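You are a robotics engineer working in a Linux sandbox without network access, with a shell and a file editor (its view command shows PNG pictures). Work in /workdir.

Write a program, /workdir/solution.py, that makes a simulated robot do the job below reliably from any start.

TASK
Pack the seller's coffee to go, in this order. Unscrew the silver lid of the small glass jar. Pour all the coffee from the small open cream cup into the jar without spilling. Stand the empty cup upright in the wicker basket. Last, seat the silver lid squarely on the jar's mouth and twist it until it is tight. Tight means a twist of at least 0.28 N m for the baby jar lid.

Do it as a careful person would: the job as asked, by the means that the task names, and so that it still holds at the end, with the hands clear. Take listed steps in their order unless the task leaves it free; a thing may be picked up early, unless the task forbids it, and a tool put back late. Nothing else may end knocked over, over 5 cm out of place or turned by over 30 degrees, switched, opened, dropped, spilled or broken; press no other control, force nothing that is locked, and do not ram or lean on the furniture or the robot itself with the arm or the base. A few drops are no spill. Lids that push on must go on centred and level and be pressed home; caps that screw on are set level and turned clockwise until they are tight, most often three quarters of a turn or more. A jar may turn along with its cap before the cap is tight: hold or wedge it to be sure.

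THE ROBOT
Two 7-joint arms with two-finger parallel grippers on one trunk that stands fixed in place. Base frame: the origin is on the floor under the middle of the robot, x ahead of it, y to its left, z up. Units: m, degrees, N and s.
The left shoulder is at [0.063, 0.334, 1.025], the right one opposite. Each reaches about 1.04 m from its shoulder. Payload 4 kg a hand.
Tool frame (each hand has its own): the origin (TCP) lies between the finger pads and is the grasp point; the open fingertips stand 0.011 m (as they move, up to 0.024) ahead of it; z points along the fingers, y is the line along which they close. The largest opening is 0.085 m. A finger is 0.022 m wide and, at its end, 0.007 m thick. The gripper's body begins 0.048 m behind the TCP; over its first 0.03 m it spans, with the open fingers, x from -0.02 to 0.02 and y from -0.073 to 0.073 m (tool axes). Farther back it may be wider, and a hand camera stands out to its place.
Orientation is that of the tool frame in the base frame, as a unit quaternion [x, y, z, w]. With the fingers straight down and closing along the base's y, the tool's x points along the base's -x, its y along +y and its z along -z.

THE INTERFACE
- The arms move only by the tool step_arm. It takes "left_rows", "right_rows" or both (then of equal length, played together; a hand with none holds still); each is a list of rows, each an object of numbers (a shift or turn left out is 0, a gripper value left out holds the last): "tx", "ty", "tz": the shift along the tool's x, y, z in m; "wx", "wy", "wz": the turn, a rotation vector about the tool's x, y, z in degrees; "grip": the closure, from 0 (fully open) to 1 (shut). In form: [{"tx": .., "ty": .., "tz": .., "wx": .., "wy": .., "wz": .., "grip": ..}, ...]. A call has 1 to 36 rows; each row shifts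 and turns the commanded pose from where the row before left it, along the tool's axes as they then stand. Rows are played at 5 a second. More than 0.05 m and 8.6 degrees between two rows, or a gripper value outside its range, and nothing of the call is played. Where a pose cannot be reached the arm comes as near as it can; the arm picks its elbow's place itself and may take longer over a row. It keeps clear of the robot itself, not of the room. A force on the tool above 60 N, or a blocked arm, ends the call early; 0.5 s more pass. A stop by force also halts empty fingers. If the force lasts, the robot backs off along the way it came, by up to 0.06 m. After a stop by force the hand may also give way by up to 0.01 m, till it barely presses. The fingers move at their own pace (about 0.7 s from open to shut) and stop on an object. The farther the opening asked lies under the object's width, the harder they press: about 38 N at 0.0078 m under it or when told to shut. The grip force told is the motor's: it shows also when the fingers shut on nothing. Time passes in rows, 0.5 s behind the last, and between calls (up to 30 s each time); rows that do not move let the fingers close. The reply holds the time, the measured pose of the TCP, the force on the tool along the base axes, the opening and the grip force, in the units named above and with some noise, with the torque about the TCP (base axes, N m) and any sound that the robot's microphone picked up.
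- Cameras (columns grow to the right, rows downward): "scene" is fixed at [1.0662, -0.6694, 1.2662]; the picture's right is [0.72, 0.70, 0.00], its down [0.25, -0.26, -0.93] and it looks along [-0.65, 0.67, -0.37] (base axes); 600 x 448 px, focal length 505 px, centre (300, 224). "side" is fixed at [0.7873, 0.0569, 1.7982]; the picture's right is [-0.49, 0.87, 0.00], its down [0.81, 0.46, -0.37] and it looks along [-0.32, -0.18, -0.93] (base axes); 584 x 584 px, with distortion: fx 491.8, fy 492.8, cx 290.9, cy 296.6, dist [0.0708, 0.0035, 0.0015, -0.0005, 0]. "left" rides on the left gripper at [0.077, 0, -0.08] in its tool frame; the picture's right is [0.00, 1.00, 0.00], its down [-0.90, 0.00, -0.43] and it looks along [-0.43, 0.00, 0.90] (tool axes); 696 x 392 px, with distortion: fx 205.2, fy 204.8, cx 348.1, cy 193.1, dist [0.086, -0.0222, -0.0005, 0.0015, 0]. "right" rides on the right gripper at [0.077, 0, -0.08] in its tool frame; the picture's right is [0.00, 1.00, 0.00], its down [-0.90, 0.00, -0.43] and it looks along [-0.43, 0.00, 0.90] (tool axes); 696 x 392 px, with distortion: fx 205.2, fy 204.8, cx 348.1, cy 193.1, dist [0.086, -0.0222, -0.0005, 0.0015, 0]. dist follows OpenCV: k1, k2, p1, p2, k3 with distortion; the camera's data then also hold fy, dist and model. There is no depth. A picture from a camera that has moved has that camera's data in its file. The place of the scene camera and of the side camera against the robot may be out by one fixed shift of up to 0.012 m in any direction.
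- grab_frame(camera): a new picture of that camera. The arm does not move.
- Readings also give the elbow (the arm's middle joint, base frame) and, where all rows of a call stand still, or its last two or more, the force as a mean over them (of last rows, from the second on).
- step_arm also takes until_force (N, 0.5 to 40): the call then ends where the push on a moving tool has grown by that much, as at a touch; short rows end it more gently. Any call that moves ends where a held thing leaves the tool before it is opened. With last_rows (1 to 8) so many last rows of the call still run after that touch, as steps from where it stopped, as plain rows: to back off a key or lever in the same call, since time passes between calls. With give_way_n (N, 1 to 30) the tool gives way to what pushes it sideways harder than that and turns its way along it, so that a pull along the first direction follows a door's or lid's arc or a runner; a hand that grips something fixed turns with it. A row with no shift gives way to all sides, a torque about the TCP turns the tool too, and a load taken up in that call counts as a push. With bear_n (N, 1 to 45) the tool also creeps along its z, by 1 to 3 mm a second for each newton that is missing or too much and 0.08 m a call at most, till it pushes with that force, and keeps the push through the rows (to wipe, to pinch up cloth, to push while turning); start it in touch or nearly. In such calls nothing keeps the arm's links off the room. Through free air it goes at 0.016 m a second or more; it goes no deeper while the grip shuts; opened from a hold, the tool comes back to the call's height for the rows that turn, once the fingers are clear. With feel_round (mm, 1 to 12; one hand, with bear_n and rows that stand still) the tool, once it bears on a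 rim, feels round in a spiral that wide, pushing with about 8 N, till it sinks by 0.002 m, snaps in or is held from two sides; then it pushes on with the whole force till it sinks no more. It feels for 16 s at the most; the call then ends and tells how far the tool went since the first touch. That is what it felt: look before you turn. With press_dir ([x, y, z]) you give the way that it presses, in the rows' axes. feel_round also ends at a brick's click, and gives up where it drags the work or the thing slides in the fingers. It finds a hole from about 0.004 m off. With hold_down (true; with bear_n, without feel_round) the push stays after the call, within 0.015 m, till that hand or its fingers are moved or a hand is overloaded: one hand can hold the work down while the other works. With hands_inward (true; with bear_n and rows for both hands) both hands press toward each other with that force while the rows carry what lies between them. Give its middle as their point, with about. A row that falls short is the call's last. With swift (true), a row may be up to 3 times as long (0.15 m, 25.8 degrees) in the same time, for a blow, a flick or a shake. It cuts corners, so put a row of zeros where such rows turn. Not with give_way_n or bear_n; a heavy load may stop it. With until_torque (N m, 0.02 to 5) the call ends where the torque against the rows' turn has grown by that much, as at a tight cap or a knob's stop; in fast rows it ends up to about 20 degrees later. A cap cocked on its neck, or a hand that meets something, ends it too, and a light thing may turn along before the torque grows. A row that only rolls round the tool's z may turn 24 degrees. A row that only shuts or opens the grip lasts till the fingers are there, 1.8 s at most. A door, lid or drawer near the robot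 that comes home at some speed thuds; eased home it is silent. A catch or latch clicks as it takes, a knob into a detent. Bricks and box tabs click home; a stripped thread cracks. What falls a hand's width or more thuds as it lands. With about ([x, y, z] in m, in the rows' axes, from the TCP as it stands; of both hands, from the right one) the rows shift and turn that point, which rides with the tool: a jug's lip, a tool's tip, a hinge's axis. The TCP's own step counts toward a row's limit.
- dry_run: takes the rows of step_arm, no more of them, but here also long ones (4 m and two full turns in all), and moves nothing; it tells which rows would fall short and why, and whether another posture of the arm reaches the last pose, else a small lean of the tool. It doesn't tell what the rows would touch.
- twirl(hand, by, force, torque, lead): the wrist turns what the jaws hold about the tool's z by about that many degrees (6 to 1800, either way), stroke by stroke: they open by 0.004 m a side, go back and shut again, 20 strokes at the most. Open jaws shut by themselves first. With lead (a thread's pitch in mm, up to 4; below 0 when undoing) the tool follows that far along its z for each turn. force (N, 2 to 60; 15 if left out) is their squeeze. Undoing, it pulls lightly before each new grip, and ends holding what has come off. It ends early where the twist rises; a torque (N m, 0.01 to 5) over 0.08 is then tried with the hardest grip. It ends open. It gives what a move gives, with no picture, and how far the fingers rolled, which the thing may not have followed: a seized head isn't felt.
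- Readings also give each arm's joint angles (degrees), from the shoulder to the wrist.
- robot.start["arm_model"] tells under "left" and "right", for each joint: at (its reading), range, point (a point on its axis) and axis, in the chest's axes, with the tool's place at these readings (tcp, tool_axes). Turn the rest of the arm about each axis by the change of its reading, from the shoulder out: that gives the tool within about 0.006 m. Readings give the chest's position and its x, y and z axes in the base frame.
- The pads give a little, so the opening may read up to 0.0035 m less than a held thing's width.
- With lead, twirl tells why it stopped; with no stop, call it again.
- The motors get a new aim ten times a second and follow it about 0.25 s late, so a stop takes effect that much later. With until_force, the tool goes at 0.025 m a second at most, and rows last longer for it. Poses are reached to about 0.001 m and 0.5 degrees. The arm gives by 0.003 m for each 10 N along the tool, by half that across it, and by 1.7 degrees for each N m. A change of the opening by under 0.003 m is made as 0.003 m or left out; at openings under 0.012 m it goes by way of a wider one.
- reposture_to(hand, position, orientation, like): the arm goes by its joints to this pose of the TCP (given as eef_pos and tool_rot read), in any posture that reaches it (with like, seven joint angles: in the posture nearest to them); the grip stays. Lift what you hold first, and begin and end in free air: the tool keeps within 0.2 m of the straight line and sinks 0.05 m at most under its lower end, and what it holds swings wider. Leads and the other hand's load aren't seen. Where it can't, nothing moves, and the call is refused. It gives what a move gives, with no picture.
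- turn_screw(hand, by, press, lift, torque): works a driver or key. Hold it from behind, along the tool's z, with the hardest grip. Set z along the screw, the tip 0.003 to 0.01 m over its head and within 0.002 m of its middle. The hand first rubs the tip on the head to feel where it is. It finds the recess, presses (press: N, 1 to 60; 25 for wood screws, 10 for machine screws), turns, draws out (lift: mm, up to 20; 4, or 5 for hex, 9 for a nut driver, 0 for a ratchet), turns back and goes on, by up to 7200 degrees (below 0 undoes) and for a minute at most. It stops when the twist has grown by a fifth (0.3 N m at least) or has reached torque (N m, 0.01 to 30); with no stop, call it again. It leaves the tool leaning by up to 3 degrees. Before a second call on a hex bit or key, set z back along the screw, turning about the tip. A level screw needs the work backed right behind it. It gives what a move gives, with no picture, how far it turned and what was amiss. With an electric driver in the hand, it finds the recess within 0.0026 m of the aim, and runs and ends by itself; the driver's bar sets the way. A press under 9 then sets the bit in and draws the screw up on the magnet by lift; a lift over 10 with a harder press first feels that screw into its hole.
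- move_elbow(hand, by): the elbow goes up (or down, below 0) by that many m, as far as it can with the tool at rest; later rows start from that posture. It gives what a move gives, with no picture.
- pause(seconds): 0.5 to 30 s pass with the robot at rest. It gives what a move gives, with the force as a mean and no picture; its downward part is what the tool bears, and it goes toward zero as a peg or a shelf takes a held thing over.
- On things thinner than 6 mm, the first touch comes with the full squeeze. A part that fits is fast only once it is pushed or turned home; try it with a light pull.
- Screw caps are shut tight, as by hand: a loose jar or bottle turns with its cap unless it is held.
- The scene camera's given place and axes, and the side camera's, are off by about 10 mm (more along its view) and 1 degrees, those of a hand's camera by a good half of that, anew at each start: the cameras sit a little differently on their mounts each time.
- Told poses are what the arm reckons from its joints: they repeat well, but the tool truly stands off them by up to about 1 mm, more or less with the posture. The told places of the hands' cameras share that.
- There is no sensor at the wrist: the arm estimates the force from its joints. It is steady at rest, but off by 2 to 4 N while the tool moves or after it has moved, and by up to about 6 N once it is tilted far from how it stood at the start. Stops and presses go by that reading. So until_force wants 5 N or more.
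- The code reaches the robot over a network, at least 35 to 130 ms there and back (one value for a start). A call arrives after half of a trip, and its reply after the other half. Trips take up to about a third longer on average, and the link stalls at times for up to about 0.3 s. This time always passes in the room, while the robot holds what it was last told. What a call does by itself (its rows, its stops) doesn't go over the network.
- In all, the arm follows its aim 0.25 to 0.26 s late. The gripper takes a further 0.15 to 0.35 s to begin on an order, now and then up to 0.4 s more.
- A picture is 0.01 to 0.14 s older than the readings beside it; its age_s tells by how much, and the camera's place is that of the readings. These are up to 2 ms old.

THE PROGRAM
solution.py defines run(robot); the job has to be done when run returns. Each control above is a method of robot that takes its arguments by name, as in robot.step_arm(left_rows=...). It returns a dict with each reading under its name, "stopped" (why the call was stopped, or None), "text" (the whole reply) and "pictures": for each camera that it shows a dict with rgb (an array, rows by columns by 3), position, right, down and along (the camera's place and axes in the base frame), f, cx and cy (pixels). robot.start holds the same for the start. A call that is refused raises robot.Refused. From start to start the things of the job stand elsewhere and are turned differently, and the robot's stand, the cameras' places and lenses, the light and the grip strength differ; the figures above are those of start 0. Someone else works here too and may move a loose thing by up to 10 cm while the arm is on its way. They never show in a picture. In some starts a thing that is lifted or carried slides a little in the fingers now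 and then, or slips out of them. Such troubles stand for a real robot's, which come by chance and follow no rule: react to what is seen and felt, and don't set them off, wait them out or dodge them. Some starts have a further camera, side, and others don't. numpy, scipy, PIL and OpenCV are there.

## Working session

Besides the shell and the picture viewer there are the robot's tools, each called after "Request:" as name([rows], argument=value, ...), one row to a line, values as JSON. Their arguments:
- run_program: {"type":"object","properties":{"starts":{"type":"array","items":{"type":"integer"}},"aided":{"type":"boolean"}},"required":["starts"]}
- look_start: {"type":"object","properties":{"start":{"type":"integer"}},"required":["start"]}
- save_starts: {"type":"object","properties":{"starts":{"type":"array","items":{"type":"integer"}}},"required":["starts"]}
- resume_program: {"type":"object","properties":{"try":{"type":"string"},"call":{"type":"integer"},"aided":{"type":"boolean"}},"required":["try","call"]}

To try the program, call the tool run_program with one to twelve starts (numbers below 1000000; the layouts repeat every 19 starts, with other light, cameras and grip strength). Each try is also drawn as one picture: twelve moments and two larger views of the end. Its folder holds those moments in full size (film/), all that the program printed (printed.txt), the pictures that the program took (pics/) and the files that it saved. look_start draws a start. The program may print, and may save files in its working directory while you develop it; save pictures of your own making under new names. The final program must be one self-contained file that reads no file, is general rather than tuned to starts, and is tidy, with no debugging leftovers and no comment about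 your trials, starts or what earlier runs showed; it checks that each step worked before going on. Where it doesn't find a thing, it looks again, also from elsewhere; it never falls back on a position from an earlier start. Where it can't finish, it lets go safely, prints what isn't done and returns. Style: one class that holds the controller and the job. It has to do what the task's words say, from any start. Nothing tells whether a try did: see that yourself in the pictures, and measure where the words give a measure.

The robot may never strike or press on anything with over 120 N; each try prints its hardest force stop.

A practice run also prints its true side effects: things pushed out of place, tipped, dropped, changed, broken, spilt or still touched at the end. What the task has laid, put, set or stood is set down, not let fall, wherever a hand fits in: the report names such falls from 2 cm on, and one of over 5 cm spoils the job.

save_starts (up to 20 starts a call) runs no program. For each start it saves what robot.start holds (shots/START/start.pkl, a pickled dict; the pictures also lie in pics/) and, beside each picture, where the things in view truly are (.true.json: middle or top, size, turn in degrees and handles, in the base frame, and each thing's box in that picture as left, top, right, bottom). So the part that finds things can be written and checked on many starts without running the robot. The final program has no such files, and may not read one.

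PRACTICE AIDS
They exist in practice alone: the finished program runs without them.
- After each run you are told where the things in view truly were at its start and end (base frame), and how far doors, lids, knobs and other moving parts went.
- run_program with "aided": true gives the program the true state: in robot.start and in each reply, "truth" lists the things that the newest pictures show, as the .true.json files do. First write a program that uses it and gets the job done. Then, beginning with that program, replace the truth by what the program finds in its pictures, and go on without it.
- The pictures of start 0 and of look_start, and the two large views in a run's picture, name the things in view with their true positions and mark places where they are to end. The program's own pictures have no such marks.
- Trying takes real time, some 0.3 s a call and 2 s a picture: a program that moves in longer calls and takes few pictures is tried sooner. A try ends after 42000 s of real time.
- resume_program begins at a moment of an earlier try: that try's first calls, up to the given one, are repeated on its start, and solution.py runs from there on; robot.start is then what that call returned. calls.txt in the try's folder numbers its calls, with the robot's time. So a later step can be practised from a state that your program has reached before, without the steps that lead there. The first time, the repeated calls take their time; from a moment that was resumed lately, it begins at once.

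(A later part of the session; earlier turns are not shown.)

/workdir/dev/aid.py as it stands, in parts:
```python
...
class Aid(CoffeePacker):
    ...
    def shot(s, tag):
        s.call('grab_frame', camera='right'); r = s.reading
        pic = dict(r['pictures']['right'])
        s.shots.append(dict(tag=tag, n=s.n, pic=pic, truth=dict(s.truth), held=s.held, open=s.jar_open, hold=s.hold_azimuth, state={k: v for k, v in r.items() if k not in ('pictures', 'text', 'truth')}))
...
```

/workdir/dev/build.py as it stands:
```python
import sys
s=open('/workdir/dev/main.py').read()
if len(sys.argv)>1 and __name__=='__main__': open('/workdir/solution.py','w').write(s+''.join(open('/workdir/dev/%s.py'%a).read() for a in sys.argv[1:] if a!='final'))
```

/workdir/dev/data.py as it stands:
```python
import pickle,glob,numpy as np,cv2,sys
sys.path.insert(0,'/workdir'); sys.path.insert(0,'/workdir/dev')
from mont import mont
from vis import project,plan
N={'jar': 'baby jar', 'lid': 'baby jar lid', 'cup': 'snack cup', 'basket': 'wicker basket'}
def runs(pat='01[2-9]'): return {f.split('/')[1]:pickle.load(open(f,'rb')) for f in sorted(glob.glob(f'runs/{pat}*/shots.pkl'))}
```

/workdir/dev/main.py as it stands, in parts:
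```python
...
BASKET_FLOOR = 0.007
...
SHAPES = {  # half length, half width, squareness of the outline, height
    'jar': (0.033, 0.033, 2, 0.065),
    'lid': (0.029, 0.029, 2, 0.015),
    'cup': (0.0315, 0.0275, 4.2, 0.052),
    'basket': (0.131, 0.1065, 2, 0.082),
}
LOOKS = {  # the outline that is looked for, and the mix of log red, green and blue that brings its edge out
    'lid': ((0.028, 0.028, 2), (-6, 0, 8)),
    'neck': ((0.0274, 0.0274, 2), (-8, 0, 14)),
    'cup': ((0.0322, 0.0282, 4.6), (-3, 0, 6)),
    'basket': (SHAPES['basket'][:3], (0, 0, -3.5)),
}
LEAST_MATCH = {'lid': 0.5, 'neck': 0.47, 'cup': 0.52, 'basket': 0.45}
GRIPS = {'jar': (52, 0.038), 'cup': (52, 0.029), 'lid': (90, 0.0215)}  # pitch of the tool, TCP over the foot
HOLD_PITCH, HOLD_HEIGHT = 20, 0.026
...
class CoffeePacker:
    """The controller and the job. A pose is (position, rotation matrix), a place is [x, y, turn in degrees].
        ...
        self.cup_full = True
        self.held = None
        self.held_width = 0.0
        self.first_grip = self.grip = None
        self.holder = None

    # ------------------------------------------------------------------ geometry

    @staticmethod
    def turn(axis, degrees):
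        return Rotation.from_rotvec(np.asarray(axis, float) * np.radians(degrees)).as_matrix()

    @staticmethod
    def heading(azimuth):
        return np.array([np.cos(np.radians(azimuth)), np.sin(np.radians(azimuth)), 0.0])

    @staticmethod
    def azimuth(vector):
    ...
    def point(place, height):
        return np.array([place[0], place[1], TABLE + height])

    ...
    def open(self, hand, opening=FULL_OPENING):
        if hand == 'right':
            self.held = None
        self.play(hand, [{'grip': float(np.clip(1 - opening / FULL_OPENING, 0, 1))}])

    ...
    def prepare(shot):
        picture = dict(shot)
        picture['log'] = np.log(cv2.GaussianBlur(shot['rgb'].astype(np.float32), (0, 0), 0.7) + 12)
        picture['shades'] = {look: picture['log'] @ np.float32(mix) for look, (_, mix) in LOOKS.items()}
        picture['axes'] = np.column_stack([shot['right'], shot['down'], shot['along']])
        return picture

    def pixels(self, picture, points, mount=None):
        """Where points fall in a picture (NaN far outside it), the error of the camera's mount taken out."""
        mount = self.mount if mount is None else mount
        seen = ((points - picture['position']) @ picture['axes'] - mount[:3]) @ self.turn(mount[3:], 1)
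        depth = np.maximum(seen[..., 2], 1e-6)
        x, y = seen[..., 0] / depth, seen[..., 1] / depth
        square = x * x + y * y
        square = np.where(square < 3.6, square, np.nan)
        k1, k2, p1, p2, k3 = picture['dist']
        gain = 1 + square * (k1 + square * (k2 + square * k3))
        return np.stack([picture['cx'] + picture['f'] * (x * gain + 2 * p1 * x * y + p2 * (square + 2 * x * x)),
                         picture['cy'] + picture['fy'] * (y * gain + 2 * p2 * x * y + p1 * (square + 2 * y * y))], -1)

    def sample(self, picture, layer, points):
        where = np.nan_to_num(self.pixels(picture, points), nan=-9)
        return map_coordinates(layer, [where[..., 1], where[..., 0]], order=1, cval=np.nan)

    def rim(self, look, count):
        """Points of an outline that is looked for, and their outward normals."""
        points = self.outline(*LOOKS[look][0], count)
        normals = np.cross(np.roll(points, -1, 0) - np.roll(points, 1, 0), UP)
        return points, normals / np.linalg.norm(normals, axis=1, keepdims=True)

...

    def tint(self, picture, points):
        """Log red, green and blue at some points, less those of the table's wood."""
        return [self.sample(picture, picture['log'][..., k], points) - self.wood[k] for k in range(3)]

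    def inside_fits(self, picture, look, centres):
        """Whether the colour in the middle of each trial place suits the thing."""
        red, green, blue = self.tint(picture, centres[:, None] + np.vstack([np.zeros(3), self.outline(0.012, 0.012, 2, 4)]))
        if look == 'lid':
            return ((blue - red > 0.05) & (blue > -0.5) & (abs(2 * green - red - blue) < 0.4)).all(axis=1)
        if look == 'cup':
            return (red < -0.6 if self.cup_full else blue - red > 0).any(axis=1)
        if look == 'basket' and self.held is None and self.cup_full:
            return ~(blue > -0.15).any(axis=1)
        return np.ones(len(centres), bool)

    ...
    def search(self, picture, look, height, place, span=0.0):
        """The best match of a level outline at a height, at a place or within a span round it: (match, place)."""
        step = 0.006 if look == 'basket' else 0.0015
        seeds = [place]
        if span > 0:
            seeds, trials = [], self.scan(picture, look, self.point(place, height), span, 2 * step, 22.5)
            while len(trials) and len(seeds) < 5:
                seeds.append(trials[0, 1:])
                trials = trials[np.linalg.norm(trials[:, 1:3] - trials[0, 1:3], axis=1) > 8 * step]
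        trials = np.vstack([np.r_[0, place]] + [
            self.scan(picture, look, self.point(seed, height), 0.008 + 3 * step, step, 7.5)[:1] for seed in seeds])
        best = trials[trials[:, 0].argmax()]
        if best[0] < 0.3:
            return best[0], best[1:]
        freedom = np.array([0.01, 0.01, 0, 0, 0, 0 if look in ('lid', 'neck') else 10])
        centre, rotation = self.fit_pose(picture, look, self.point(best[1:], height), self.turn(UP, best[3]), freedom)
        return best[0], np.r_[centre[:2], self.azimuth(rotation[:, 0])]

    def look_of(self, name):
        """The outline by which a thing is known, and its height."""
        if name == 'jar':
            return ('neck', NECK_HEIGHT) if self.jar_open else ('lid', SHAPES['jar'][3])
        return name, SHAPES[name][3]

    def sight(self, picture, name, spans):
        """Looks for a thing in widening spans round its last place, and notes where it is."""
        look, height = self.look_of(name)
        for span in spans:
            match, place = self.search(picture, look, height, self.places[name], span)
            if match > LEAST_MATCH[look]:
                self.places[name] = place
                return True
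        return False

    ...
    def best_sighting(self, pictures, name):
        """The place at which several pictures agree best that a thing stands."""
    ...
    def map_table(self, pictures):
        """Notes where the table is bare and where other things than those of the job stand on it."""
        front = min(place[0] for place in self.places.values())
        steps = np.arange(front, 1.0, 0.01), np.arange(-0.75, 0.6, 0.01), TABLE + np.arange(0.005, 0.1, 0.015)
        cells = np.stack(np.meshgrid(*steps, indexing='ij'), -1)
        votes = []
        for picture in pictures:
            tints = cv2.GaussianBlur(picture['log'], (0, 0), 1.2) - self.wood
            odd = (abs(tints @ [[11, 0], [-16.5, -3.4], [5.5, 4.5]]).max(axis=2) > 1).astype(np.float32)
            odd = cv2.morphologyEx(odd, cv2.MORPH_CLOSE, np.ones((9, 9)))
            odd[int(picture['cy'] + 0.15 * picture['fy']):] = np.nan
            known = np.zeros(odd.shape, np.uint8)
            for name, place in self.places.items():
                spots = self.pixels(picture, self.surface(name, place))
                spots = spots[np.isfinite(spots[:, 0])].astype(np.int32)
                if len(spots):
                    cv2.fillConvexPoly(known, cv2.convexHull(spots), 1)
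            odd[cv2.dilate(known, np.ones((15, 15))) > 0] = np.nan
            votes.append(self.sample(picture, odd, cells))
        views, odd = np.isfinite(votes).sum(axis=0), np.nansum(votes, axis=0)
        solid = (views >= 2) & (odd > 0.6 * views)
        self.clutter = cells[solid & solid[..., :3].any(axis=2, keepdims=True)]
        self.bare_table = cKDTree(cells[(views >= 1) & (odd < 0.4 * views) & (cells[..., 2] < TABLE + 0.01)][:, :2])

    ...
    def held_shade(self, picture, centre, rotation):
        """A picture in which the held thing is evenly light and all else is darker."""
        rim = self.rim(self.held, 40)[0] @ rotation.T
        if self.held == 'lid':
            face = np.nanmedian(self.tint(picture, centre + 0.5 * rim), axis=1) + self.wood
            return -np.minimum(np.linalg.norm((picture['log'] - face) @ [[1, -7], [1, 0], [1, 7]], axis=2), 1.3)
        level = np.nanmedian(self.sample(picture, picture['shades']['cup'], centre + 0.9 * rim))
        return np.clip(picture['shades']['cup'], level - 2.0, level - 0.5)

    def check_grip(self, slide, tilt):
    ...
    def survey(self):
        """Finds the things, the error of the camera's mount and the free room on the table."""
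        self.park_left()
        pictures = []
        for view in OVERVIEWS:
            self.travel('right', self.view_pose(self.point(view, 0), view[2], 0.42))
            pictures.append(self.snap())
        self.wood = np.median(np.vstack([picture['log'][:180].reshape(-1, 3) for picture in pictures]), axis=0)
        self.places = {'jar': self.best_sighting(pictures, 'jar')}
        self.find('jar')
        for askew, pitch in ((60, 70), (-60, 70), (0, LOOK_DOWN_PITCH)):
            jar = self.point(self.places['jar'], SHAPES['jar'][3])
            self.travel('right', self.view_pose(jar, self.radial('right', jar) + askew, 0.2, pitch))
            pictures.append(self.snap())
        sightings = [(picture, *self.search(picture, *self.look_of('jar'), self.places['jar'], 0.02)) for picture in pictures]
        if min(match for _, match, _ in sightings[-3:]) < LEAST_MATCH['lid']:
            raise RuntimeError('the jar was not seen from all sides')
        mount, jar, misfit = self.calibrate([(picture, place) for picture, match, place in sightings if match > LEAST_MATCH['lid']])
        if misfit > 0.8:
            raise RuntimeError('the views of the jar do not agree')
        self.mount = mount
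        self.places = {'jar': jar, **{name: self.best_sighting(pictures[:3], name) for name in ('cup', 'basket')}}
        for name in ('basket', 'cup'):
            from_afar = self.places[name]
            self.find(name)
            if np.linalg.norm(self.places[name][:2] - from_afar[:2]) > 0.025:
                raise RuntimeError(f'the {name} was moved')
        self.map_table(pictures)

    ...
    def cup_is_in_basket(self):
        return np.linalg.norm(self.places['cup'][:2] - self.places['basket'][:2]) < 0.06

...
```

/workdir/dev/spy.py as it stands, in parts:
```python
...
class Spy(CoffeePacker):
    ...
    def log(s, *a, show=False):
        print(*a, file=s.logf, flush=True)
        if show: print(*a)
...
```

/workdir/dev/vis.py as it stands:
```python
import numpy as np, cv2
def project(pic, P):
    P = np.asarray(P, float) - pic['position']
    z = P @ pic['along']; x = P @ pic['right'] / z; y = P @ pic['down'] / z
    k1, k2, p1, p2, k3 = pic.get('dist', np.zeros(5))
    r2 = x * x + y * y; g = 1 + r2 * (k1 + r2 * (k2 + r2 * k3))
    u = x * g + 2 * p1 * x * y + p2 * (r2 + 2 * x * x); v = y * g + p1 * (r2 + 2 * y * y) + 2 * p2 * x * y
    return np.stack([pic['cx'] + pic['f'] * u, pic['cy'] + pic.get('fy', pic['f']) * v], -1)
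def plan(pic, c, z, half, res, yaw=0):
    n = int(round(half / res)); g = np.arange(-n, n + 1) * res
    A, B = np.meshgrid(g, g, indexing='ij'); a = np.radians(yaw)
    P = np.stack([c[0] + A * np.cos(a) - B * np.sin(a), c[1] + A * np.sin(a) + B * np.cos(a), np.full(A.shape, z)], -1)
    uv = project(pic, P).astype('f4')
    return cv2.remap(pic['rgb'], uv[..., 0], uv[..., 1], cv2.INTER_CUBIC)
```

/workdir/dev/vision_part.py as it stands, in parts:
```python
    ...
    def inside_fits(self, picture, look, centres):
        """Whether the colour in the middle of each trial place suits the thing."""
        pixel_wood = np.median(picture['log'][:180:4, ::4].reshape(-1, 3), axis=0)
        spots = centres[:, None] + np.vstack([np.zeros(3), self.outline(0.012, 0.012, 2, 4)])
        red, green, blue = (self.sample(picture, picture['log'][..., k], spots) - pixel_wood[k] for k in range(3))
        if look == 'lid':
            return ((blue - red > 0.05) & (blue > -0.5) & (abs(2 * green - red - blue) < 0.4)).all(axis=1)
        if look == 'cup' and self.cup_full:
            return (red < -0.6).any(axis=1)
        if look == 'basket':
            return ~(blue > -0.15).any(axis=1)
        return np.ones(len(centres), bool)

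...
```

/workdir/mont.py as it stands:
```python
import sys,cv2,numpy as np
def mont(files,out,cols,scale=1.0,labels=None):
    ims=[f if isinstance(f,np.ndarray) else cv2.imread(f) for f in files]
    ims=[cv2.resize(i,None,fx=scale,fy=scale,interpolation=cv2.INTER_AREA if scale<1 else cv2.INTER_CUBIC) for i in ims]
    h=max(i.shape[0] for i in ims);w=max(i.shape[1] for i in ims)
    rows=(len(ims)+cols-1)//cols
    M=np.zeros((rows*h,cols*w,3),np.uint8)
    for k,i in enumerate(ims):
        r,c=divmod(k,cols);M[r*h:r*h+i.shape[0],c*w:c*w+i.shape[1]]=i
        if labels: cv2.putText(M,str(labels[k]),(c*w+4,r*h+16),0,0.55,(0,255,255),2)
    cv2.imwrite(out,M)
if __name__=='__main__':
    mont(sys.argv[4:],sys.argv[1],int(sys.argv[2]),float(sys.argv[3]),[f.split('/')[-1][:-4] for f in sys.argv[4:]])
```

```bash
cd /workdir && for r in 016_start60 016_start61; do echo == $r; grep -n "see\|calib\|LET GO" runs/$r/log.txt | sed 's/^[0-9]*: *//' | awk '!/span 0.0 / || NR>60' | cut -c1-110 | head -48; done; sed -n 455,480p dev/main.py
```

```text
== 016_start60
see 7 #2 lid 0.065 span 0.27 0.53 [0.771, -0.1801, 0.0] 0.1s
see 7 #2 lid 0.065 span 0.27 1.00 [0.6312, -0.057, 0.0] 0.1s
see 7 #2 lid 0.065 span 0.27 1.00 [0.6325, -0.056, 0.0] 0.1s
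see 9 #3 lid 0.065 span 0.13 1.00 [0.6328, -0.0557, 0.0] 0.0s
see 15 #6 lid 0.065 span 0.02 0.76 [0.6314, -0.0582, 0.0] 0.0s
see 15 #6 lid 0.065 span 0.02 1.00 [0.6313, -0.057, 0.0] 0.0s
see 15 #6 lid 0.065 span 0.02 1.00 [0.6326, -0.0559, 0.0] 0.0s
see 15 #6 lid 0.065 span 0.02 1.00 [0.6367, -0.0503, 0.0] 0.0s
see 15 #6 lid 0.065 span 0.02 0.99 [0.6264, -0.055, 0.0] 0.0s
see 15 #6 lid 0.065 span 0.02 1.00 [0.6327, -0.0556, 0.0] 0.0s
calib 6 [-0.006  -0.0014 -0.0009 -0.3569 -0.161  -0.1812] [ 0.63010933 -0.04962077  0.        ] 0.267515499214
see 15 #6 cup 0.052 span 0.27 0.88 [0.5899, -0.1551, 154.6836] 0.8s
see 15 #6 cup 0.052 span 0.27 1.00 [0.59, -0.1547, 154.0] 0.8s
see 15 #6 cup 0.052 span 0.27 0.64 [0.7552, 0.3752, 5.7566] 1.0s
see 15 #6 basket 0.082 span 0.27 0.43 [0.3077, -0.4363, 110.6374] 0.1s
see 15 #6 basket 0.082 span 0.27 0.44 [0.5986, 0.1039, 132.965] 0.1s
see 15 #6 basket 0.082 span 0.27 0.88 [0.577, 0.2166, 178.7794] 0.1s
see 17 #7 basket 0.082 span 0.13 0.73 [0.5765, 0.2162, 179.3029] 0.1s
see 19 #8 cup 0.052 span 0.13 1.00 [0.5899, -0.1553, 154.8397] 0.3s
see 21 #9 lid 0.065 span 0 0.88 [0.6309, -0.0498, 0.0] 0.0s
see 24 #10 lid 0.065 span 0 0.85 [0.6309, -0.0501, 0.0] 0.0s
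see 26 #11 lid 0.065 span 0 0.86 [0.6307, -0.0501, 0.0] 0.0s
see 28 #12 lid 0.065 span 0 0.91 [0.6302, -0.05, 0.0] 0.1s
see 30 #13 lid 0.065 span 0 0.73 [0.6304, -0.0493, 0.0] 0.1s
see 62 #16 lid 0.015 span 0.13 1.00 [0.6321, -0.288, 0.0] 0.1s
see 65 #17 cup 0.052 span 0 1.00 [0.5898, -0.1552, 153.9696] 0.1s
see 67 #18 cup 0.052 span 0 1.00 [0.59, -0.1551, 154.9274] 0.1s
see 69 #19 cup 0.052 span 0 1.00 [0.5897, -0.1551, 154.7569] 0.1s
see 75 #21 neck 0.0482 span 0 0.89 [0.6303, -0.049, 0.0] 0.0s
see 77 #22 neck 0.0482 span 0 0.97 [0.6304, -0.049, 0.0] 0.0s
see 89 #27 basket 0.082 span 0.13 0.77 [0.5816, 0.2155, 171.2269] 0.2s
see 99 #29 basket 0.082 span 0.13 0.70 [0.5766, 0.2162, 0.5087] 0.2s
see 101 #30 cup 0.052 span 0.13 0.48 [0.6816, 0.0992, 86.7022] 0.5s
see 103 #31 cup 0.052 span 0.25 0.68 [0.755, 0.3772, 95.4414] 1.7s
LET GO 103 Traceback (most recent call last):
see 107 #32 lid 0.065 span 0.13 0.62 [0.7712, -0.1629, 0.0] 0.1s
see 107 #32 neck 0.0482 span 0.13 0.94 [0.6304, -0.0489, 0.0] 0.1s
see 109 #33 neck 0.0482 span 0.13 0.91 [0.6303, -0.0487, 0.0] 0.1s
see 111 #34 cup 0.052 span 0.3 0.68 [0.7788, -0.3168, 83.6283] 2.2s
see 113 #35 basket 0.082 span 0.13 0.72 [0.577, 0.2161, 179.287] 0.1s
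see 115 #36 lid 0.015 span 0.13 1.00 [0.632, -0.2878, 0.0] 0.0s
LET GO 115 Traceback (most recent call last):
see 119 #37 lid 0.065 span 0.13 0.45 [0.7435, 0.0182, 0.0] 0.1s
see 119 #37 neck 0.0482 span 0.13 0.93 [0.6303, -0.0485, 0.0] 0.1s
see 121 #38 neck 0.0482 span 0.13 0.88 [0.6308, -0.0489, 0.0] 0.1s
see 123 #39 cup 0.052 span 0.13 0.71 [0.8017, -0.3134, 73.9398] 0.4s
see 125 #40 basket 0.082 span 0.13 0.73 [0.5771, 0.2158, 179.5713] 0.1s
see 127 #41 lid 0.015 span 0.13 1.00 [0.6318, -0.2879, 0.0] 0.0s
== 016_start61
see 7 #2 lid 0.065 span 0.27 0.88 [0.6226, -0.1514, 0.0] 0.1s
see 7 #2 lid 0.065 span 0.27 1.00 [0.6249, -0.1499, 0.0] 0.1s
see 7 #2 lid 0.065 span 0.27 0.53 [0.738, -0.045, 0.0] 0.1s
see 9 #3 lid 0.065 span 0.13 1.00 [0.6263, -0.1511, 0.0] 0.0s
see 15 #6 lid 0.065 span 0.02 0.88 [0.6227, -0.1514, 0.0] 0.0s
see 15 #6 lid 0.065 span 0.02 1.00 [0.6249, -0.1499, 0.0] 0.0s
see 15 #6 lid 0.065 span 0.02 1.00 [0.6284, -0.1498, 0.0] 0.0s
see 15 #6 lid 0.065 span 0.02 1.00 [0.6294, -0.1541, 0.0] 0.0s
see 15 #6 lid 0.065 span 0.02 1.00 [0.627, -0.1472, 0.0] 0.0s
see 15 #6 lid 0.065 span 0.02 1.00 [0.6257, -0.1514, 0.0] 0.0s
calib 6 [ 0.0006 -0.0039 -0.0024  0.1256 -0.1552  0.5498] [ 0.6301142  -0.15002931  0.        ] 0.320970874905
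see 15 #6 cup 0.052 span 0.27 1.00 [0.6538, -0.4474, 54.8865] 0.7s
see 15 #6 cup 0.052 span 0.27 0.79 [0.7926, -0.263, 6.3334] 0.8s
see 15 #6 cup 0.052 span 0.27 0.70 [0.7564, 0.2813, 4.6926] 1.0s
see 15 #6 basket 0.082 span 0.27 0.40 [0.3148, -0.6393, 74.1464] 0.2s
see 15 #6 basket 0.082 span 0.27 0.76 [0.5556, 0.1404, 104.2697] 0.2s
see 15 #6 basket 0.082 span 0.27 0.81 [0.5546, 0.1431, 100.5565] 0.1s
see 17 #7 basket 0.082 span 0.13 0.73 [0.554, 0.1433, 101.3976] 0.1s
see 19 #8 cup 0.052 span 0.13 1.00 [0.6539, -0.4478, 54.9283] 0.3s
see 21 #9 lid 0.065 span 0 0.91 [0.6307, -0.1501, 0.0] 0.0s
see 24 #10 lid 0.065 span 0 0.91 [0.6308, -0.1503, 0.0] 0.0s
see 26 #11 lid 0.065 span 0 0.94 [0.6308, -0.1504, 0.0] 0.0s
see 28 #12 lid 0.065 span 0 0.95 [0.6299, -0.1503, 0.0] 0.1s
see 30 #13 lid 0.065 span 0 0.74 [0.6298, -0.1489, 0.0] 0.1s
see 62 #16 lid 0.015 span 0.13 1.00 [0.6301, -0.3081, 0.0] 0.1s
see 65 #17 cup 0.052 span 0 1.00 [0.6538, -0.4473, 54.9406] 0.1s
see 67 #18 cup 0.052 span 0 1.00 [0.6533, -0.4476, 54.8601] 0.1s
see 69 #19 cup 0.052 span 0 1.00 [0.6536, -0.4477, 54.8709] 0.1s
see 75 #21 neck 0.0482 span 0 0.98 [0.6291, -0.1484, 0.0] 0.0s
see 77 #22 neck 0.0482 span 0 0.95 [0.6293, -0.1482, 0.0] 0.0s
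see 89 #27 basket 0.082 span 0.13 0.78 [0.5534, 0.1445, 106.3074] 0.2s
see 99 #29 basket 0.082 span 0.13 0.76 [0.5546, 0.1425, 101.2633] 0.1s
see 101 #30 cup 0.052 span 0.13 0.47 [0.7023, 0.1163, 87.2689] 0.5s
see 103 #31 cup 0.052 span 0.25 0.70 [0.757, 0.2818, 4.5871] 1.7s
LET GO 103 Traceback (most recent call last):
see 107 #32 lid 0.065 span 0.13 0.44 [0.7446, -0.0855, 0.0] 0.2s
see 107 #32 neck 0.0482 span 0.13 0.85 [0.6303, -0.1495, 0.0] 0.1s
see 109 #33 neck 0.0482 span 0.13 0.92 [0.6305, -0.1479, 0.0] 0.1s
see 111 #34 cup 0.052 span 0.3 0.71 [0.7807, -0.4071, 76.956] 2.4s
see 113 #35 basket 0.082 span 0.13 0.73 [0.5546, 0.1425, 101.0001] 0.1s
see 115 #36 lid 0.015 span 0.13 1.00 [0.6302, -0.308, 0.0] 0.0s
see 118 #37 cup 0.052 span 0 0.38 [0.791, -0.4141, 93.0041] 0.1s
see 118 #37 cup 0.052 span 0.13 0.68 [0.8034, -0.412, 72.3769] 0.4s
LET GO 118 Traceback (most recent call last):
see 122 #38 lid 0.065 span 0.13 0.45 [0.7444, -0.0847, 0.0] 0.1s
see 122 #38 neck 0.0482 span 0.13 0.85 [0.6303, -0.1484, 0.0] 0.1s
see 124 #39 neck 0.0482 span 0.13 0.87 [0.6303, -0.1481, 0.0] 0.1s
see 126 #40 cup 0.052 span 0.13 0.69 [0.8065, -0.4143, 69.6478] 0.4s
    def stays(self, name):
        """Tells whether a thing is still at its place; if it is not, finds the new one."""
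        before = self.places[name]
        if not self.sight(self.snap(), name, (0, 0.13)):
            self.find(name)
            return False
        shift, swing = self.places[name][:2] - before[:2], self.wrap(2 * (self.places[name][2] - before[2])) / 2
        return np.linalg.norm(shift) < (0.015 if name == 'basket' else 0.008) and (name != 'cup' or abs(swing) < 8)

    def expect(self, name):
        if not self.stays(name):
            raise RuntimeError(f'the {name} was moved')

    def calibrate(self, sightings):
        """Finds the error of the camera's mount from pictures of the shut jar's lid, taken from several sides."""
        height, level = SHAPES['jar'][3], np.eye(3)
        misfits = [self.edges(picture, 'lid', self.point(place, height), level) for picture, place in sightings]
        spread = np.array([0.005, 0.005, 0.008, 0.5, 0.5, 0.5])
        guess = self.point(sightings[-1][1], height)

        def errors(x):
            centre = guess + 0.005 * np.r_[x[6:8], 0]
            return np.concatenate([misfit(centre, level, x[:6] * spread, x[8] * 0.3) for misfit in misfits]
                                  + [1.5 * x[:6], [1.5 * x[8]]])

        fit = least_squares(errors, np.zeros(9))
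```

```bash
cd /workdir && python3 - <<'E'
p='dev/main.py'; s=open(p).read()
def sub(t,a,b,new):
    i=t.index(a); j=t.index(b,i); return t[:i]+new+t[j:]
def rep(t,a,b):
    assert t.count(a)==1,(a,t.count(a)); return t.replace(a,b)
s=sub(s,"LOOKS = {","GRIPS = {",'''LOOKS = {  # the outlines that are looked for: half length, half width, squareness, least match
    'lid': (0.028, 0.028, 2, 0.55),
    'neck': (0.0274, 0.0274, 2, 0.5),
    'cup': (0.0322, 0.0282, 4.6, 0.6),
    'basket': (0.131, 0.1065, 2, 0.5),
}
''')
s=s.replace("LEAST_MATCH[look]","LOOKS[look][3]").replace("LEAST_MATCH['lid']","LOOKS['lid'][3]").replace("*LOOKS[look][0], count","*LOOKS[look][:3], count")
s=sub(s,"    @staticmethod\n    def prepare","    def pixels",'''    def prepare(self, shot):
        """Adds to a picture its tint (log colour less that of the table's wood) and a shade in which each look stands out."""
        colours = np.log(cv2.GaussianBlur(shot['rgb'].astype(np.float32), (0, 0), 0.7) + 12)
        if self.wood is None:
            self.wood = np.median(colours[:180].reshape(-1, 3), axis=0)
        red, _, blue = np.moveaxis(colours - self.wood, -1, 0)
        shades = {'lid': np.maximum(np.minimum(8 * blue - 6 * red, 8 * (red + 0.8)), -0.6),
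                  'neck': 14 * blue - 8 * red,
                  'cup': np.maximum(np.minimum(6 * blue - 3 * red, 8 * (red + 0.4)), -0.2),
                  'basket': -3.5 * blue}
        return {**shot, 'tint': colours - self.wood, 'shades': shades,
                'axes': np.column_stack([shot['right'], shot['down'], shot['along']])}

''')
s=sub(s,"    def tint(","    def inside_fits",'''    def tint(self, picture, points):
        return [self.sample(picture, picture['tint'][..., k], points) for k in range(3)]

''')
s=rep(s,"""        if look == 'cup':
            return (red < -0.6 if self.cup_full else blue - red > 0).any(axis=1)
""","""        if look == 'cup':
            return (red < -0.6 if self.cup_full else red > -0.5).any(axis=1)
""")
s=rep(s,"cv2.GaussianBlur(picture['log'], (0, 0), 1.2) - self.wood","cv2.GaussianBlur(picture['tint'], (0, 0), 1.2)")
s=rep(s,"centre + 0.5 * rim), axis=1) + self.wood","centre + 0.5 * rim), axis=1)")
s=rep(s,"(picture['log'] - face)","(picture['tint'] - face)")
s=rep(s,"""        level = np.nanmedian(self.sample(picture, picture['shades']['cup'], centre + 0.9 * rim))
        return np.clip(picture['shades']['cup'], level - 2.0, level - 0.5)
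""","""        shade = picture['tint'] @ [-3, 0, 6]
        level = np.nanmedian(self.sample(picture, shade, centre + 0.9 * rim))
        return np.clip(shade, level - 2.0, level - 0.5)
""")
s=rep(s,"        self.wood = np.median(np.vstack([picture['log'][:180].reshape(-1, 3) for picture in pictures]), axis=0)\n","")
open(p,'w').write(s)
E
cat > dev/vt11.py <<'E'
exec(open('dev/data.py').read())
from build import s as SRC
exec(SRC)
import json,time,collections
class Rb: start={}
M=json.load(open('dev/mounts.json'))
class B(CoffeePacker):
    ban=None
    def inside_fits(s,p,look,c):
        ok=super().inside_fits(p,look,c)
        return ok if s.ban is None else ok&(np.linalg.norm(c[:,:2]-s.ban[:2],axis=1)>(0.12 if look=='basket' else 0.05))
st=collections.defaultdict(list); part=int(sys.argv[1])
for k,S in list(runs('01[2346]').items())[part::2]:
    a=B(Rb); a.mount=np.array(M[k]) if k in M else S[-1]['mount']
    for i,s in enumerate(S[:40]):
        p=a.prepare(s['pic']); T={n:s['truth'].get(N[n]) for n in N}; a.held=s['held']; a.jar_open=s['open']
        if s['tag']=='basket' or not s.get('full',True): a.cup_full=False
        if s['tag'] in('hand','fail') or 'in_hand' in s['tag']: continue
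        for n in N:
            if T[n] is None or n==a.held or n=='lid' and not a.jar_open: continue
            look,h=a.look_of(n); pl=np.array([*T[n]['centre'][:2],T[n]['yaw']])
            uv=a.pixels(p,a.point(pl,h)); a.ban=None
            if abs(uv[0]-348)<130 and 40<uv[1]<(230 if not a.held else 140):
                sc,f=a.search(p,look,h,pl); st[look+('' if n!='cup' or a.cup_full else '-empty')+' true'].append((sc,np.linalg.norm(f[:2]-pl[:2])*1e3,k[9:]+'#%d'%i))
            if i%3==1:
                a.ban=pl; sc,f=a.search(p,look,h,p['position']*[1,1,0]+[.05,0,0],.2); st[look+('' if n!='cup' or a.cup_full else '-empty')+' false'].append((-sc,0,k[9:]+'#%d %s'%(i,f[:2].round(2))))
pickle.dump(dict(st),open('dev/st%d.pkl'%part,'wb'))
E
cat > dev/vt11b.py <<'E'
import pickle,numpy as np
A,B=(pickle.load(open('dev/st%d.pkl'%i,'rb')) for i in(0,1))
for k in sorted(A):
    v=sorted(A[k]+B.get(k,[])); print('%-16s n%d med %.2f err95 %.1f|'%(k,len(v),np.median([x[0] for x in v]),np.percentile([x[1] for x in v],95)),'; '.join('%.2f %s'%(x[0],x[2]) for x in v[:6]))
E
(python3 dev/vt11.py 0 & python3 dev/vt11.py 1; wait) && python3 dev/vt11b.py
```

```text
basket false     n139 med -0.37 err95 0.0| -0.52 58#25 [0.73 0.43]; -0.51 38#10 [ 0.54 -0.  ]; -0.49 38#7 [ 0.54 -0.  ]; -0.48 56#22 [0.75 0.44]; -0.47 46#31 [ 0.58 -0.03]; -0.47 34#31 [0.55 0.07]
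basket true      n27 med 0.77 err95 4.0| 0.66 60#30; 0.66 56#2; 0.68 61#30; 0.71 61#29; 0.72 61#35; 0.72 46#2
cup false        n78 med -0.46 err95 0.0| -0.59 56#1 [0.81 0.02]; -0.59 34#1 [0.76 0.02]; -0.59 49#1 [ 0.76 -0.07]; -0.58 58#1 [ 0.76 -0.03]; -0.58 39#1 [ 0.76 -0.03]; -0.57 45#1 [ 0.76 -0.03]
cup true         n40 med 1.00 err95 1.6| 0.75 38#12; 0.78 45#5; 0.78 60#16; 0.86 34#5; 0.88 60#0; 0.91 44#0
cup-empty false  n47 med -0.46 err95 0.0| -0.61 61#31 [ 0.76 -0.05]; -0.59 60#31 [0.76 0.15]; -0.50 44#25 [ 0.82 -0.18]; -0.49 61#37 [ 0.79 -0.24]; -0.49 46#25 [0.75 0.09]; -0.49 51#25 [0.75 0.14]
cup-empty true   n8 med 0.42 err95 6.6| 0.34 60#35; 0.37 61#29; 0.37 61#35; 0.41 61#30; 0.42 60#30; 0.71 60#29
lid false        n140 med -0.42 err95 0.0| -0.60 34#1 [ 0.76 -0.16]; -0.59 51#1 [ 0.76 -0.16]; -0.58 56#13 [ 0.83 -0.16]; -0.54 61#1 [ 0.75 -0.08]; -0.53 49#1 [ 0.75 -0.08]; -0.53 45#1 [ 0.77 -0.21]
lid true         n221 med 1.00 err95 1.9| 0.66 49#35; 0.67 49#34; 0.67 49#10; 0.76 44#10; 0.76 61#13; 0.77 58#38
neck false       n77 med -0.34 err95 0.0| -0.63 34#22 [ 0.84 -0.08]; -0.59 60#19 [ 0.77 -0.07]; -0.57 60#25 [ 0.77 -0.08]; -0.55 60#22 [ 0.77 -0.08]; -0.52 45#13 [ 0.83 -0.13]; -0.50 59#13 [ 0.49 -0.33]
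neck true        n105 med 0.85 err95 1.8| 0.50 61#34; 0.65 34#29; 0.69 58#30; 0.69 49#26; 0.70 44#13; 0.70 58#28
```

```bash
cd /workdir && cat > dev/v12.py <<'E'
exec(open('dev/data.py').read())
from build import s as SRC
exec(SRC)
class Rb: start={}
ims=[]
for k,S in runs('016').items():
    a=CoffeePacker(Rb); a.prepare(S[0]['pic'])
    for i in (26,27,30):
        ims.append(S[i]['pic']['rgb'][...,::-1].copy())
    p=a.prepare(S[30]['pic']); print(a.wood.round(2),np.exp(a.wood)-12)
mont(ims,'m.png',3,.92)
E
python3 dev/v12.py
```

```text
[4.67 4.57 4.42] [94.81015  84.437935 71.25549 ]
[4.65 4.55 4.4 ] [92.8838  82.35347 69.67283]
```

View /workdir/m.png

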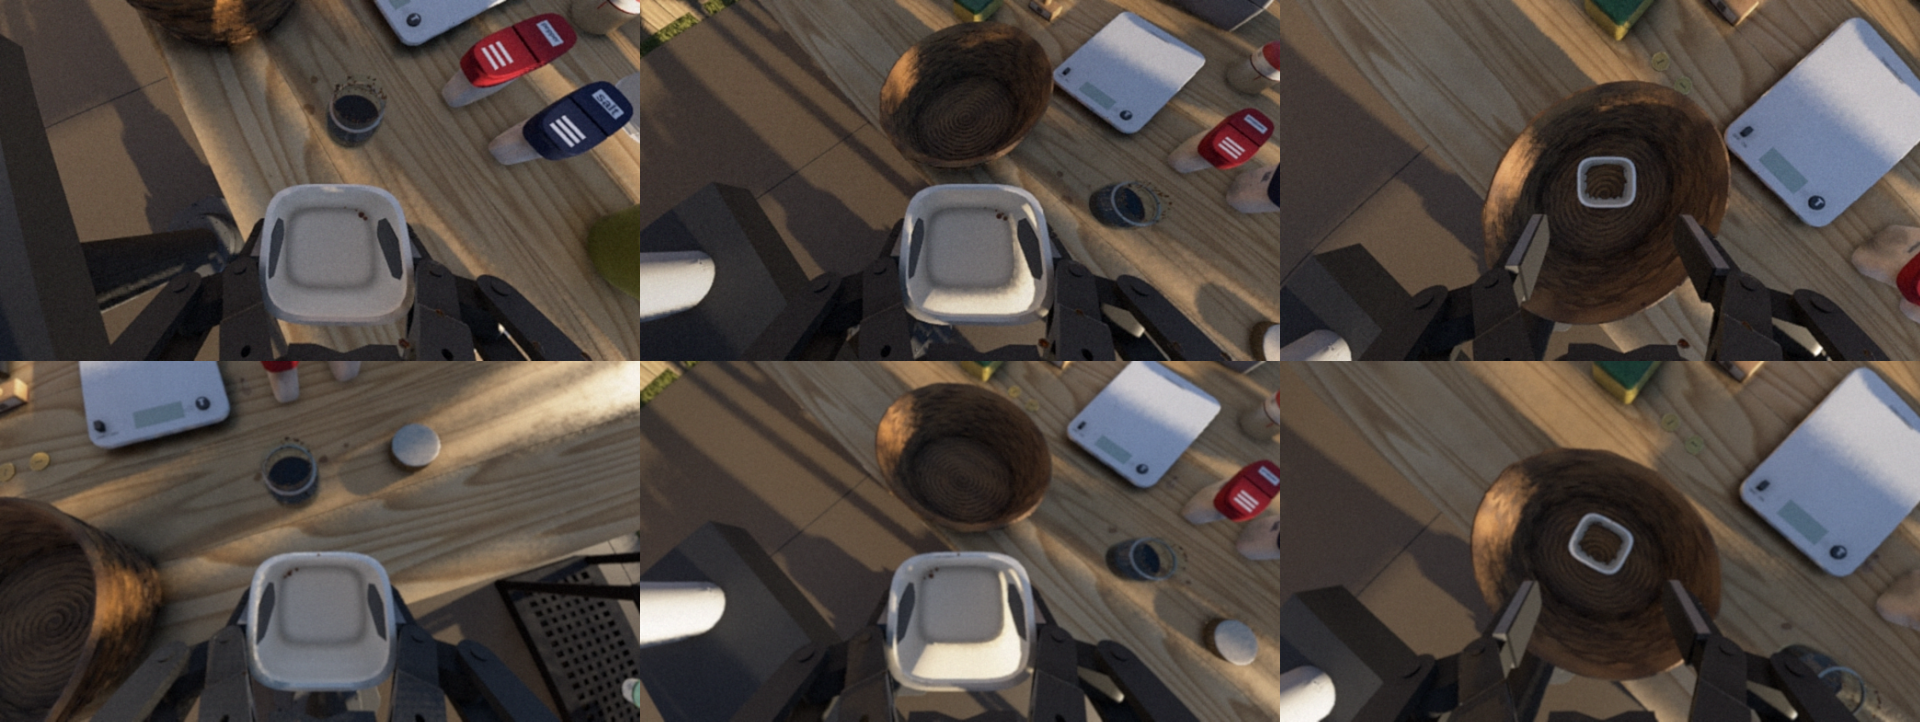

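```bash
cd /workdir && python3 - <<'E'
p='dev/main.py'; s=open(p).read()
def rep(t,a,b):
    assert t.count(a)==1,(a,t.count(a)); return t.replace(a,b)
s=rep(s,"""        if look == 'cup':
            return (red < -0.6 if self.cup_full else red > -0.5).any(axis=1)
""","""        if look == 'cup' and self.cup_full:
            return (red < -0.6).any(axis=1)
""")
s=rep(s,"""span, 2 * step, 22.5)
""","""span, 2 * step, 22.5)
            trials = trials[cKDTree(self.clutter[:, :2]).query(trials[:, 1:3])[0] > 0.015]
""")
s=rep(s,"'neck': (0.0274, 0.0274, 2, 0.5)","'neck': (0.0274, 0.0274, 2, 0.53)")
s=rep(s,"'basket': (0.131, 0.1065, 2, 0.5)","'basket': (0.131, 0.1065, 2, 0.55)")
s=rep(s,"""        return name, SHAPES[name][3]
""","""        in_basket = name == 'cup' and not self.cup_full and self.cup_is_in_basket()
        return name, SHAPES[name][3] + BASKET_FLOOR * in_basket
""")
s=rep(s,"        self.places = {'jar': self.best_sighting(pictures, 'jar')}\n","        self.places = {'jar': self.best_sighting(pictures, 'jar')}\n")
open(p,'w').write(s)
E
sed -i "s/look,h=a.look_of(n); pl=/a.places={m:np.array([*T[m]['centre'][:2],0]) if T[m] else np.array([9,9,0]) for m in N}; look,h=a.look_of(n); pl=/; s/if i%3==1:/if 0:/" dev/vt11.py; (python3 dev/vt11.py 0 & python3 dev/vt11.py 1; wait) && python3 dev/vt11b.py; python3 dev/build.py spy
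```

```text
basket true      n27 med 0.77 err95 4.0| 0.66 60#30; 0.66 56#2; 0.68 61#30; 0.71 61#29; 0.72 61#35; 0.72 46#2
cup true         n40 med 1.00 err95 1.6| 0.75 38#12; 0.78 45#5; 0.78 60#16; 0.86 34#5; 0.88 60#0; 0.91 44#0
cup-empty true   n8 med 1.00 err95 0.9| 1.00 61#30; 1.00 60#30; 1.00 60#29; 1.00 60#31; 1.00 61#35; 1.00 60#35
lid true         n221 med 1.00 err95 1.9| 0.66 49#35; 0.67 49#34; 0.67 49#10; 0.76 44#10; 0.76 61#13; 0.77 58#38
neck true        n105 med 0.85 err95 1.8| 0.50 61#34; 0.65 34#29; 0.69 58#30; 0.69 49#26; 0.70 44#13; 0.70 58#28
```

Request:
run_program(starts=[62,66,67,69], aided=true)

```text
start 62: the program ran to its end; ended at 355 s after 190 calls; force stops 0; side effects: none; picture: runs/017_start62/film.png
truly, at the start (base frame, m): baby jar middle [0.63, -0.1, 0.831], turned 180.0 degrees; snack cup middle [0.644, -0.328, 0.826], turned 124.0 degrees; wicker basket top [0.565, 0.219, 0.807], turned 68.0 degrees; wicker basket middle [0.565, 0.219, 0.841], turned 68.0 degrees; baby jar lid middle [0.63, -0.1, 0.858], turned 180.0 degrees; scale power switch middle [0.764, 0.102, 0.822], slid to 0.0 (shut 0.0, open 0.008)
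truly, at the end (base frame, m): baby jar middle [0.628, -0.099, 0.831], turned -175.0 degrees; snack cup middle [0.559, 0.21, 0.833], turned 153.0 degrees; wicker basket top [0.565, 0.219, 0.807], turned 68.0 degrees; baby jar lid middle [0.628, -0.099, 0.858], turned -135.0 degrees; pepper-labeled shaker flap middle [0.766, -0.128, 0.865], turned to -0.0 degrees (shut 0.0, open 120.0); salt-labeled shaker flap middle [0.77, -0.217, 0.865], turned to -0.0 degrees (shut 0.0, open 120.0); pepper-labeled shaker top middle [0.79, -0.13, 0.858], turned 175.0 degrees; pepper-labeled shaker middle [0.79, -0.13, 0.83], turned 175.0 degrees; kitchen scale tare button middle [0.764, -0.02, 0.819], slid to -0.0 (shut 0.0, open 0.002); salt-labeled shaker top middle [0.79, -0.215, 0.858], turned -176.0 degrees; salt-labeled shaker middle [0.79, -0.215, 0.83], turned -176.0 degrees; scale power switch middle [0.764, 0.102, 0.822], slid to 0.0 (shut 0.0, open 0.008); kitchen scale middle [0.85, 0.035, 0.809], turned -90.0 degrees; serving bowl middle [0.81, -0.365, 0.83], turned 180.0 degrees; wicker basket middle [0.565, 0.219, 0.841], turned 68.0 degrees; coin middle [0.76, 0.2, 0.801], turned 180.0 degrees
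truly, parts that move: scale power switch slides from 0 (shut) to 8 (open) mm: 0 at the start, 0 to 0 on the way, 0 at the end; salt-labeled shaker flap turns from 0 (shut) to 120 (open) degrees: -0 at the start, -0 to -0 on the way, -0 at the end; pepper-labeled shaker flap turns from 0 (shut) to 120 (open) degrees: -0 at the start, -0 to -0 on the way, -0 at the end; kitchen scale tare button slides from 0 (shut) to 2 (open) mm: -0 at the start, -0 to -0 on the way, -0 at the end; dial turns from 0 (shut) to 355 (open) degrees: 0 at the start, 0 to 0 on the way, 0 at the end
135 shut_jar>seat_lid the right tool went since the first touch: [-0.0022, -0.0008, -0.0101] / stopped in row 4 (right hand): it sank and bears again, or is held from two sides; the 
turn 280
The coffee is packed.
t=355 190 l4/-3 l5/-4 c1/3 c6/-2 c7/-3 c7/-3 c8/-4 l2/-3 l2/-3 l3/-3

start 66: the program ran to its end; ended at 349 s after 195 calls; force stops 0; side effects: none; picture: runs/017_start66/film.png
truly, at the start (base frame, m): baby jar middle [0.68, -0.1, 0.831], turned 180.0 degrees; snack cup middle [0.599, -0.338, 0.826], turned -94.0 degrees; wicker basket top [0.622, 0.272, 0.807], turned 93.0 degrees
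truly, at the end (base frame, m): baby jar middle [0.681, -0.098, 0.831], turned -176.0 degrees; snack cup middle [0.624, 0.275, 0.833], turned -57.0 degrees; wicker basket top [0.622, 0.272, 0.807], turned 93.0 degrees; baby jar lid middle [0.681, -0.098, 0.858], turned -111.0 degrees; pepper-labeled shaker flap middle [0.816, -0.128, 0.865], turned to -0.0 degrees (shut 0.0, open 120.0); salt-labeled shaker flap middle [0.82, -0.217, 0.865], turned to -0.0 degrees (shut 0.0, open 120.0); pepper-labeled shaker top middle [0.84, -0.13, 0.858], turned 175.0 degrees; pepper-labeled shaker middle [0.84, -0.13, 0.83], turned 175.0 degrees; kitchen scale tare button middle [0.814, -0.02, 0.819], slid to -0.0 (shut 0.0, open 0.002); salt-labeled shaker top middle [0.84, -0.215, 0.858], turned -176.0 degrees; salt-labeled shaker middle [0.84, -0.215, 0.83], turned -176.0 degrees; scale power switch middle [0.814, 0.102, 0.822], slid to 0.0 (shut 0.0, open 0.008); kitchen scale middle [0.9, 0.035, 0.809], turned -90.0 degrees; serving bowl middle [0.86, -0.365, 0.83], turned 180.0 degrees; coin middle [0.81, 0.2, 0.801], turned 180.0 degrees; wicker basket middle [0.622, 0.272, 0.841], turned 93.0 degrees
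truly, parts that move: pepper-labeled shaker flap turns from 0 (shut) to 120 (open) degrees: -0 at the start, -0 to -0 on the way, -0 at the end; salt-labeled shaker flap turns from 0 (shut) to 120 (open) degrees: -0 at the start, -0 to -0 on the way, -0 at the end; kitchen scale tare button slides from 0 (shut) to 2 (open) mm: -0 at the start, -0 to -0 on the way, -0 at the end; scale power switch slides from 0 (shut) to 8 (open) mm: 0 at the start, 0 to 0 on the way, 0 at the end; dial turns from 0 (shut) to 355 (open) degrees: 0 at the start, 0 to 0 on the way, 0 at the end
140 shut_jar>seat_lid the right tool went since the first touch: [-0.002, 0.0001, -0.0096] / stopped in row 4 (right hand): it sank and bears again, or is held from two sides; the co
turn 280
The coffee is packed.
t=349 195 l2/-3 l4/-4 c1/7 c1/6 c1/5 c1/4 c1/5 l3/-4 l3/-3 l3/-3

start 67: the program ran to its end; ended at 398 s after 225 calls; force stops 0; side effects: none; picture: runs/017_start67/film.png
truly, at the start (base frame, m): baby jar middle [0.68, -0.1, 0.831], turned 180.0 degrees; snack cup middle [0.576, -0.353, 0.826], turned -92.0 degrees; wicker basket top [0.621, 0.17, 0.807], turned 88.0 degrees; baby jar lid middle [0.68, -0.1, 0.858], turned 180.0 degrees
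truly, at the end (base frame, m): baby jar middle [0.678, -0.099, 0.831], turned -176.0 degrees; snack cup middle [0.626, 0.179, 0.833], turned -47.0 degrees; wicker basket top [0.621, 0.17, 0.807], turned 88.0 degrees; baby jar lid middle [0.678, -0.099, 0.858], turned -114.0 degrees; pepper-labeled shaker flap middle [0.816, -0.128, 0.865], turned to -0.0 degrees (shut 0.0, open 120.0); salt-labeled shaker flap middle [0.82, -0.217, 0.865], turned to -0.0 degrees (shut 0.0, open 120.0); pepper-labeled shaker top middle [0.84, -0.13, 0.858], turned 175.0 degrees; pepper-labeled shaker middle [0.84, -0.13, 0.83], turned 175.0 degrees; kitchen scale tare button middle [0.814, -0.02, 0.819], slid to -0.0 (shut 0.0, open 0.002); salt-labeled shaker top middle [0.84, -0.215, 0.858], turned -176.0 degrees; salt-labeled shaker middle [0.84, -0.215, 0.83], turned -176.0 degrees; scale power switch middle [0.814, 0.102, 0.822], slid to 0.0 (shut 0.0, open 0.008); wicker basket middle [0.621, 0.17, 0.841], turned 88.0 degrees; kitchen scale middle [0.9, 0.035, 0.809], turned -90.0 degrees; serving bowl middle [0.86, -0.365, 0.83], turned 180.0 degrees; coin middle [0.81, 0.2, 0.801], turned 180.0 degrees
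truly, parts that move: pepper-labeled shaker flap turns from 0 (shut) to 120 (open) degrees: -0 at the start, -0 to -0 on the way, -0 at the end; salt-labeled shaker flap turns from 0 (shut) to 120 (open) degrees: -0 at the start, -0 to -0 on the way, -0 at the end; kitchen scale tare button slides from 0 (shut) to 2 (open) mm: -0 at the start, -0 to -0 on the way, -0 at the end; scale power switch slides from 0 (shut) to 8 (open) mm: 0 at the start, 0 to 0 on the way, 0 at the end; dial turns from 0 (shut) to 355 (open) degrees: 0 at the start, 0 to 0 on the way, 0 at the end
Trouble: reposture_to was refused: it found no way there; nothing moved.
  at call 88
169 shut_jar>seat_lid the right tool went since the first touch: [-0.0021, -0.0027, -0.0098] / stopped in row 4 (right hand): it sank and bears again, or is held from two sides; the 
turn 288
The coffee is packed.
t=398 225 l2/-3 l6/-5 c5/0 c7/-2 c10/-3 c10/-3 c11/-4 c10/-3 c1/3 c2/1 l3/-3 l2/-3 l3/-3

start 69: the program ran to its end; ended at 575 s after 309 calls; force stops 0; side effects: none; picture: runs/017_start69/film.png
truly, at the start (base frame, m): baby jar middle [0.63, -0.15, 0.831], turned 180.0 degrees; snack cup middle [0.618, -0.372, 0.826], turned -74.0 degrees; wicker basket top [0.6, 0.139, 0.807], turned 92.0 degrees; wicker basket middle [0.6, 0.139, 0.841], turned 92.0 degrees; baby jar lid middle [0.63, -0.15, 0.858], turned 180.0 degrees; scale power switch middle [0.764, 0.052, 0.822], slid to 0.0 (shut 0.0, open 0.008)
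truly, at the end (base frame, m): baby jar middle [0.606, -0.163, 0.831], turned -146.0 degrees; snack cup middle [0.605, 0.147, 0.833], turned -33.0 degrees; wicker basket top [0.598, 0.137, 0.807], turned 93.0 degrees; baby jar lid middle [0.606, -0.163, 0.858], turned -131.0 degrees; pepper-labeled shaker flap middle [0.766, -0.178, 0.865], turned to -0.0 degrees (shut 0.0, open 120.0); salt-labeled shaker flap middle [0.77, -0.266, 0.865], turned to -0.0 degrees (shut 0.0, open 120.0); pepper-labeled shaker top middle [0.79, -0.18, 0.858], turned 175.0 degrees; pepper-labeled shaker middle [0.79, -0.18, 0.83], turned 175.0 degrees; kitchen scale tare button middle [0.764, -0.07, 0.819], slid to -0.0 (shut 0.0, open 0.002); salt-labeled shaker top middle [0.79, -0.265, 0.858], turned -176.0 degrees; salt-labeled shaker middle [0.79, -0.265, 0.83], turned -176.0 degrees; scale power switch middle [0.764, 0.052, 0.822], slid to 0.0 (shut 0.0, open 0.008); wicker basket middle [0.598, 0.137, 0.841], turned 93.0 degrees; kitchen scale middle [0.85, -0.015, 0.809], turned -90.0 degrees; serving bowl middle [0.81, -0.415, 0.83], turned 180.0 degrees; coin middle [0.76, 0.15, 0.801], turned -180.0 degrees
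truly, parts that move: scale power switch slides from 0 (shut) to 8 (open) mm: 0 at the start, 0 to 0 on the way, 0 at the end; salt-labeled shaker flap turns from 0 (shut) to 120 (open) degrees: -0 at the start, -0 to -0 on the way, -0 at the end; pepper-labeled shaker flap turns from 0 (shut) to 120 (open) degrees: -0 at the start, -0 to -0 on the way, -0 at the end; kitchen scale tare button slides from 0 (shut) to 2 (open) mm: -0 at the start, -0 to -0 on the way, -0 at the end; dial turns from 0 (shut) to 355 (open) degrees: 0 at the start, 0 to 0 on the way, 0 at the end
Trouble: there is no free place for the lid.
  at call 48
83 unscrew stopped in row 13 (right hand): the held thing left the tool; the commanded pose is now the measured one
Trouble: the right hand was stopped: stopped in row 13 (right hand): the held thing left the tool; the commanded pose is now the measured one.
  at call 83
Trouble: reposture_to was refused: it found no way there; nothing moved.
  at call 166
Trouble: the right hand was stopped: stopped in row 17 (right hand): the force on the tool changed by as much as was asked; the commanded pose now lies on the row's line, as far along as the tool got.
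  at call 205
254 shut_jar>seat_lid the right tool went since the first touch: [-0.0029, -0.0013, -0.0085] / stopped in row 4 (right hand): it sank and bears again, or is held from two sides; the 
turn 280
The coffee is packed.
t=575 309 l2/-0 l4/-5 c2/4 c5/1 c4/-2 c4/-2 c5/-3 c5/-2 c3/-1 c2/-17 l3/-3 l3/-2 l4/-2
```

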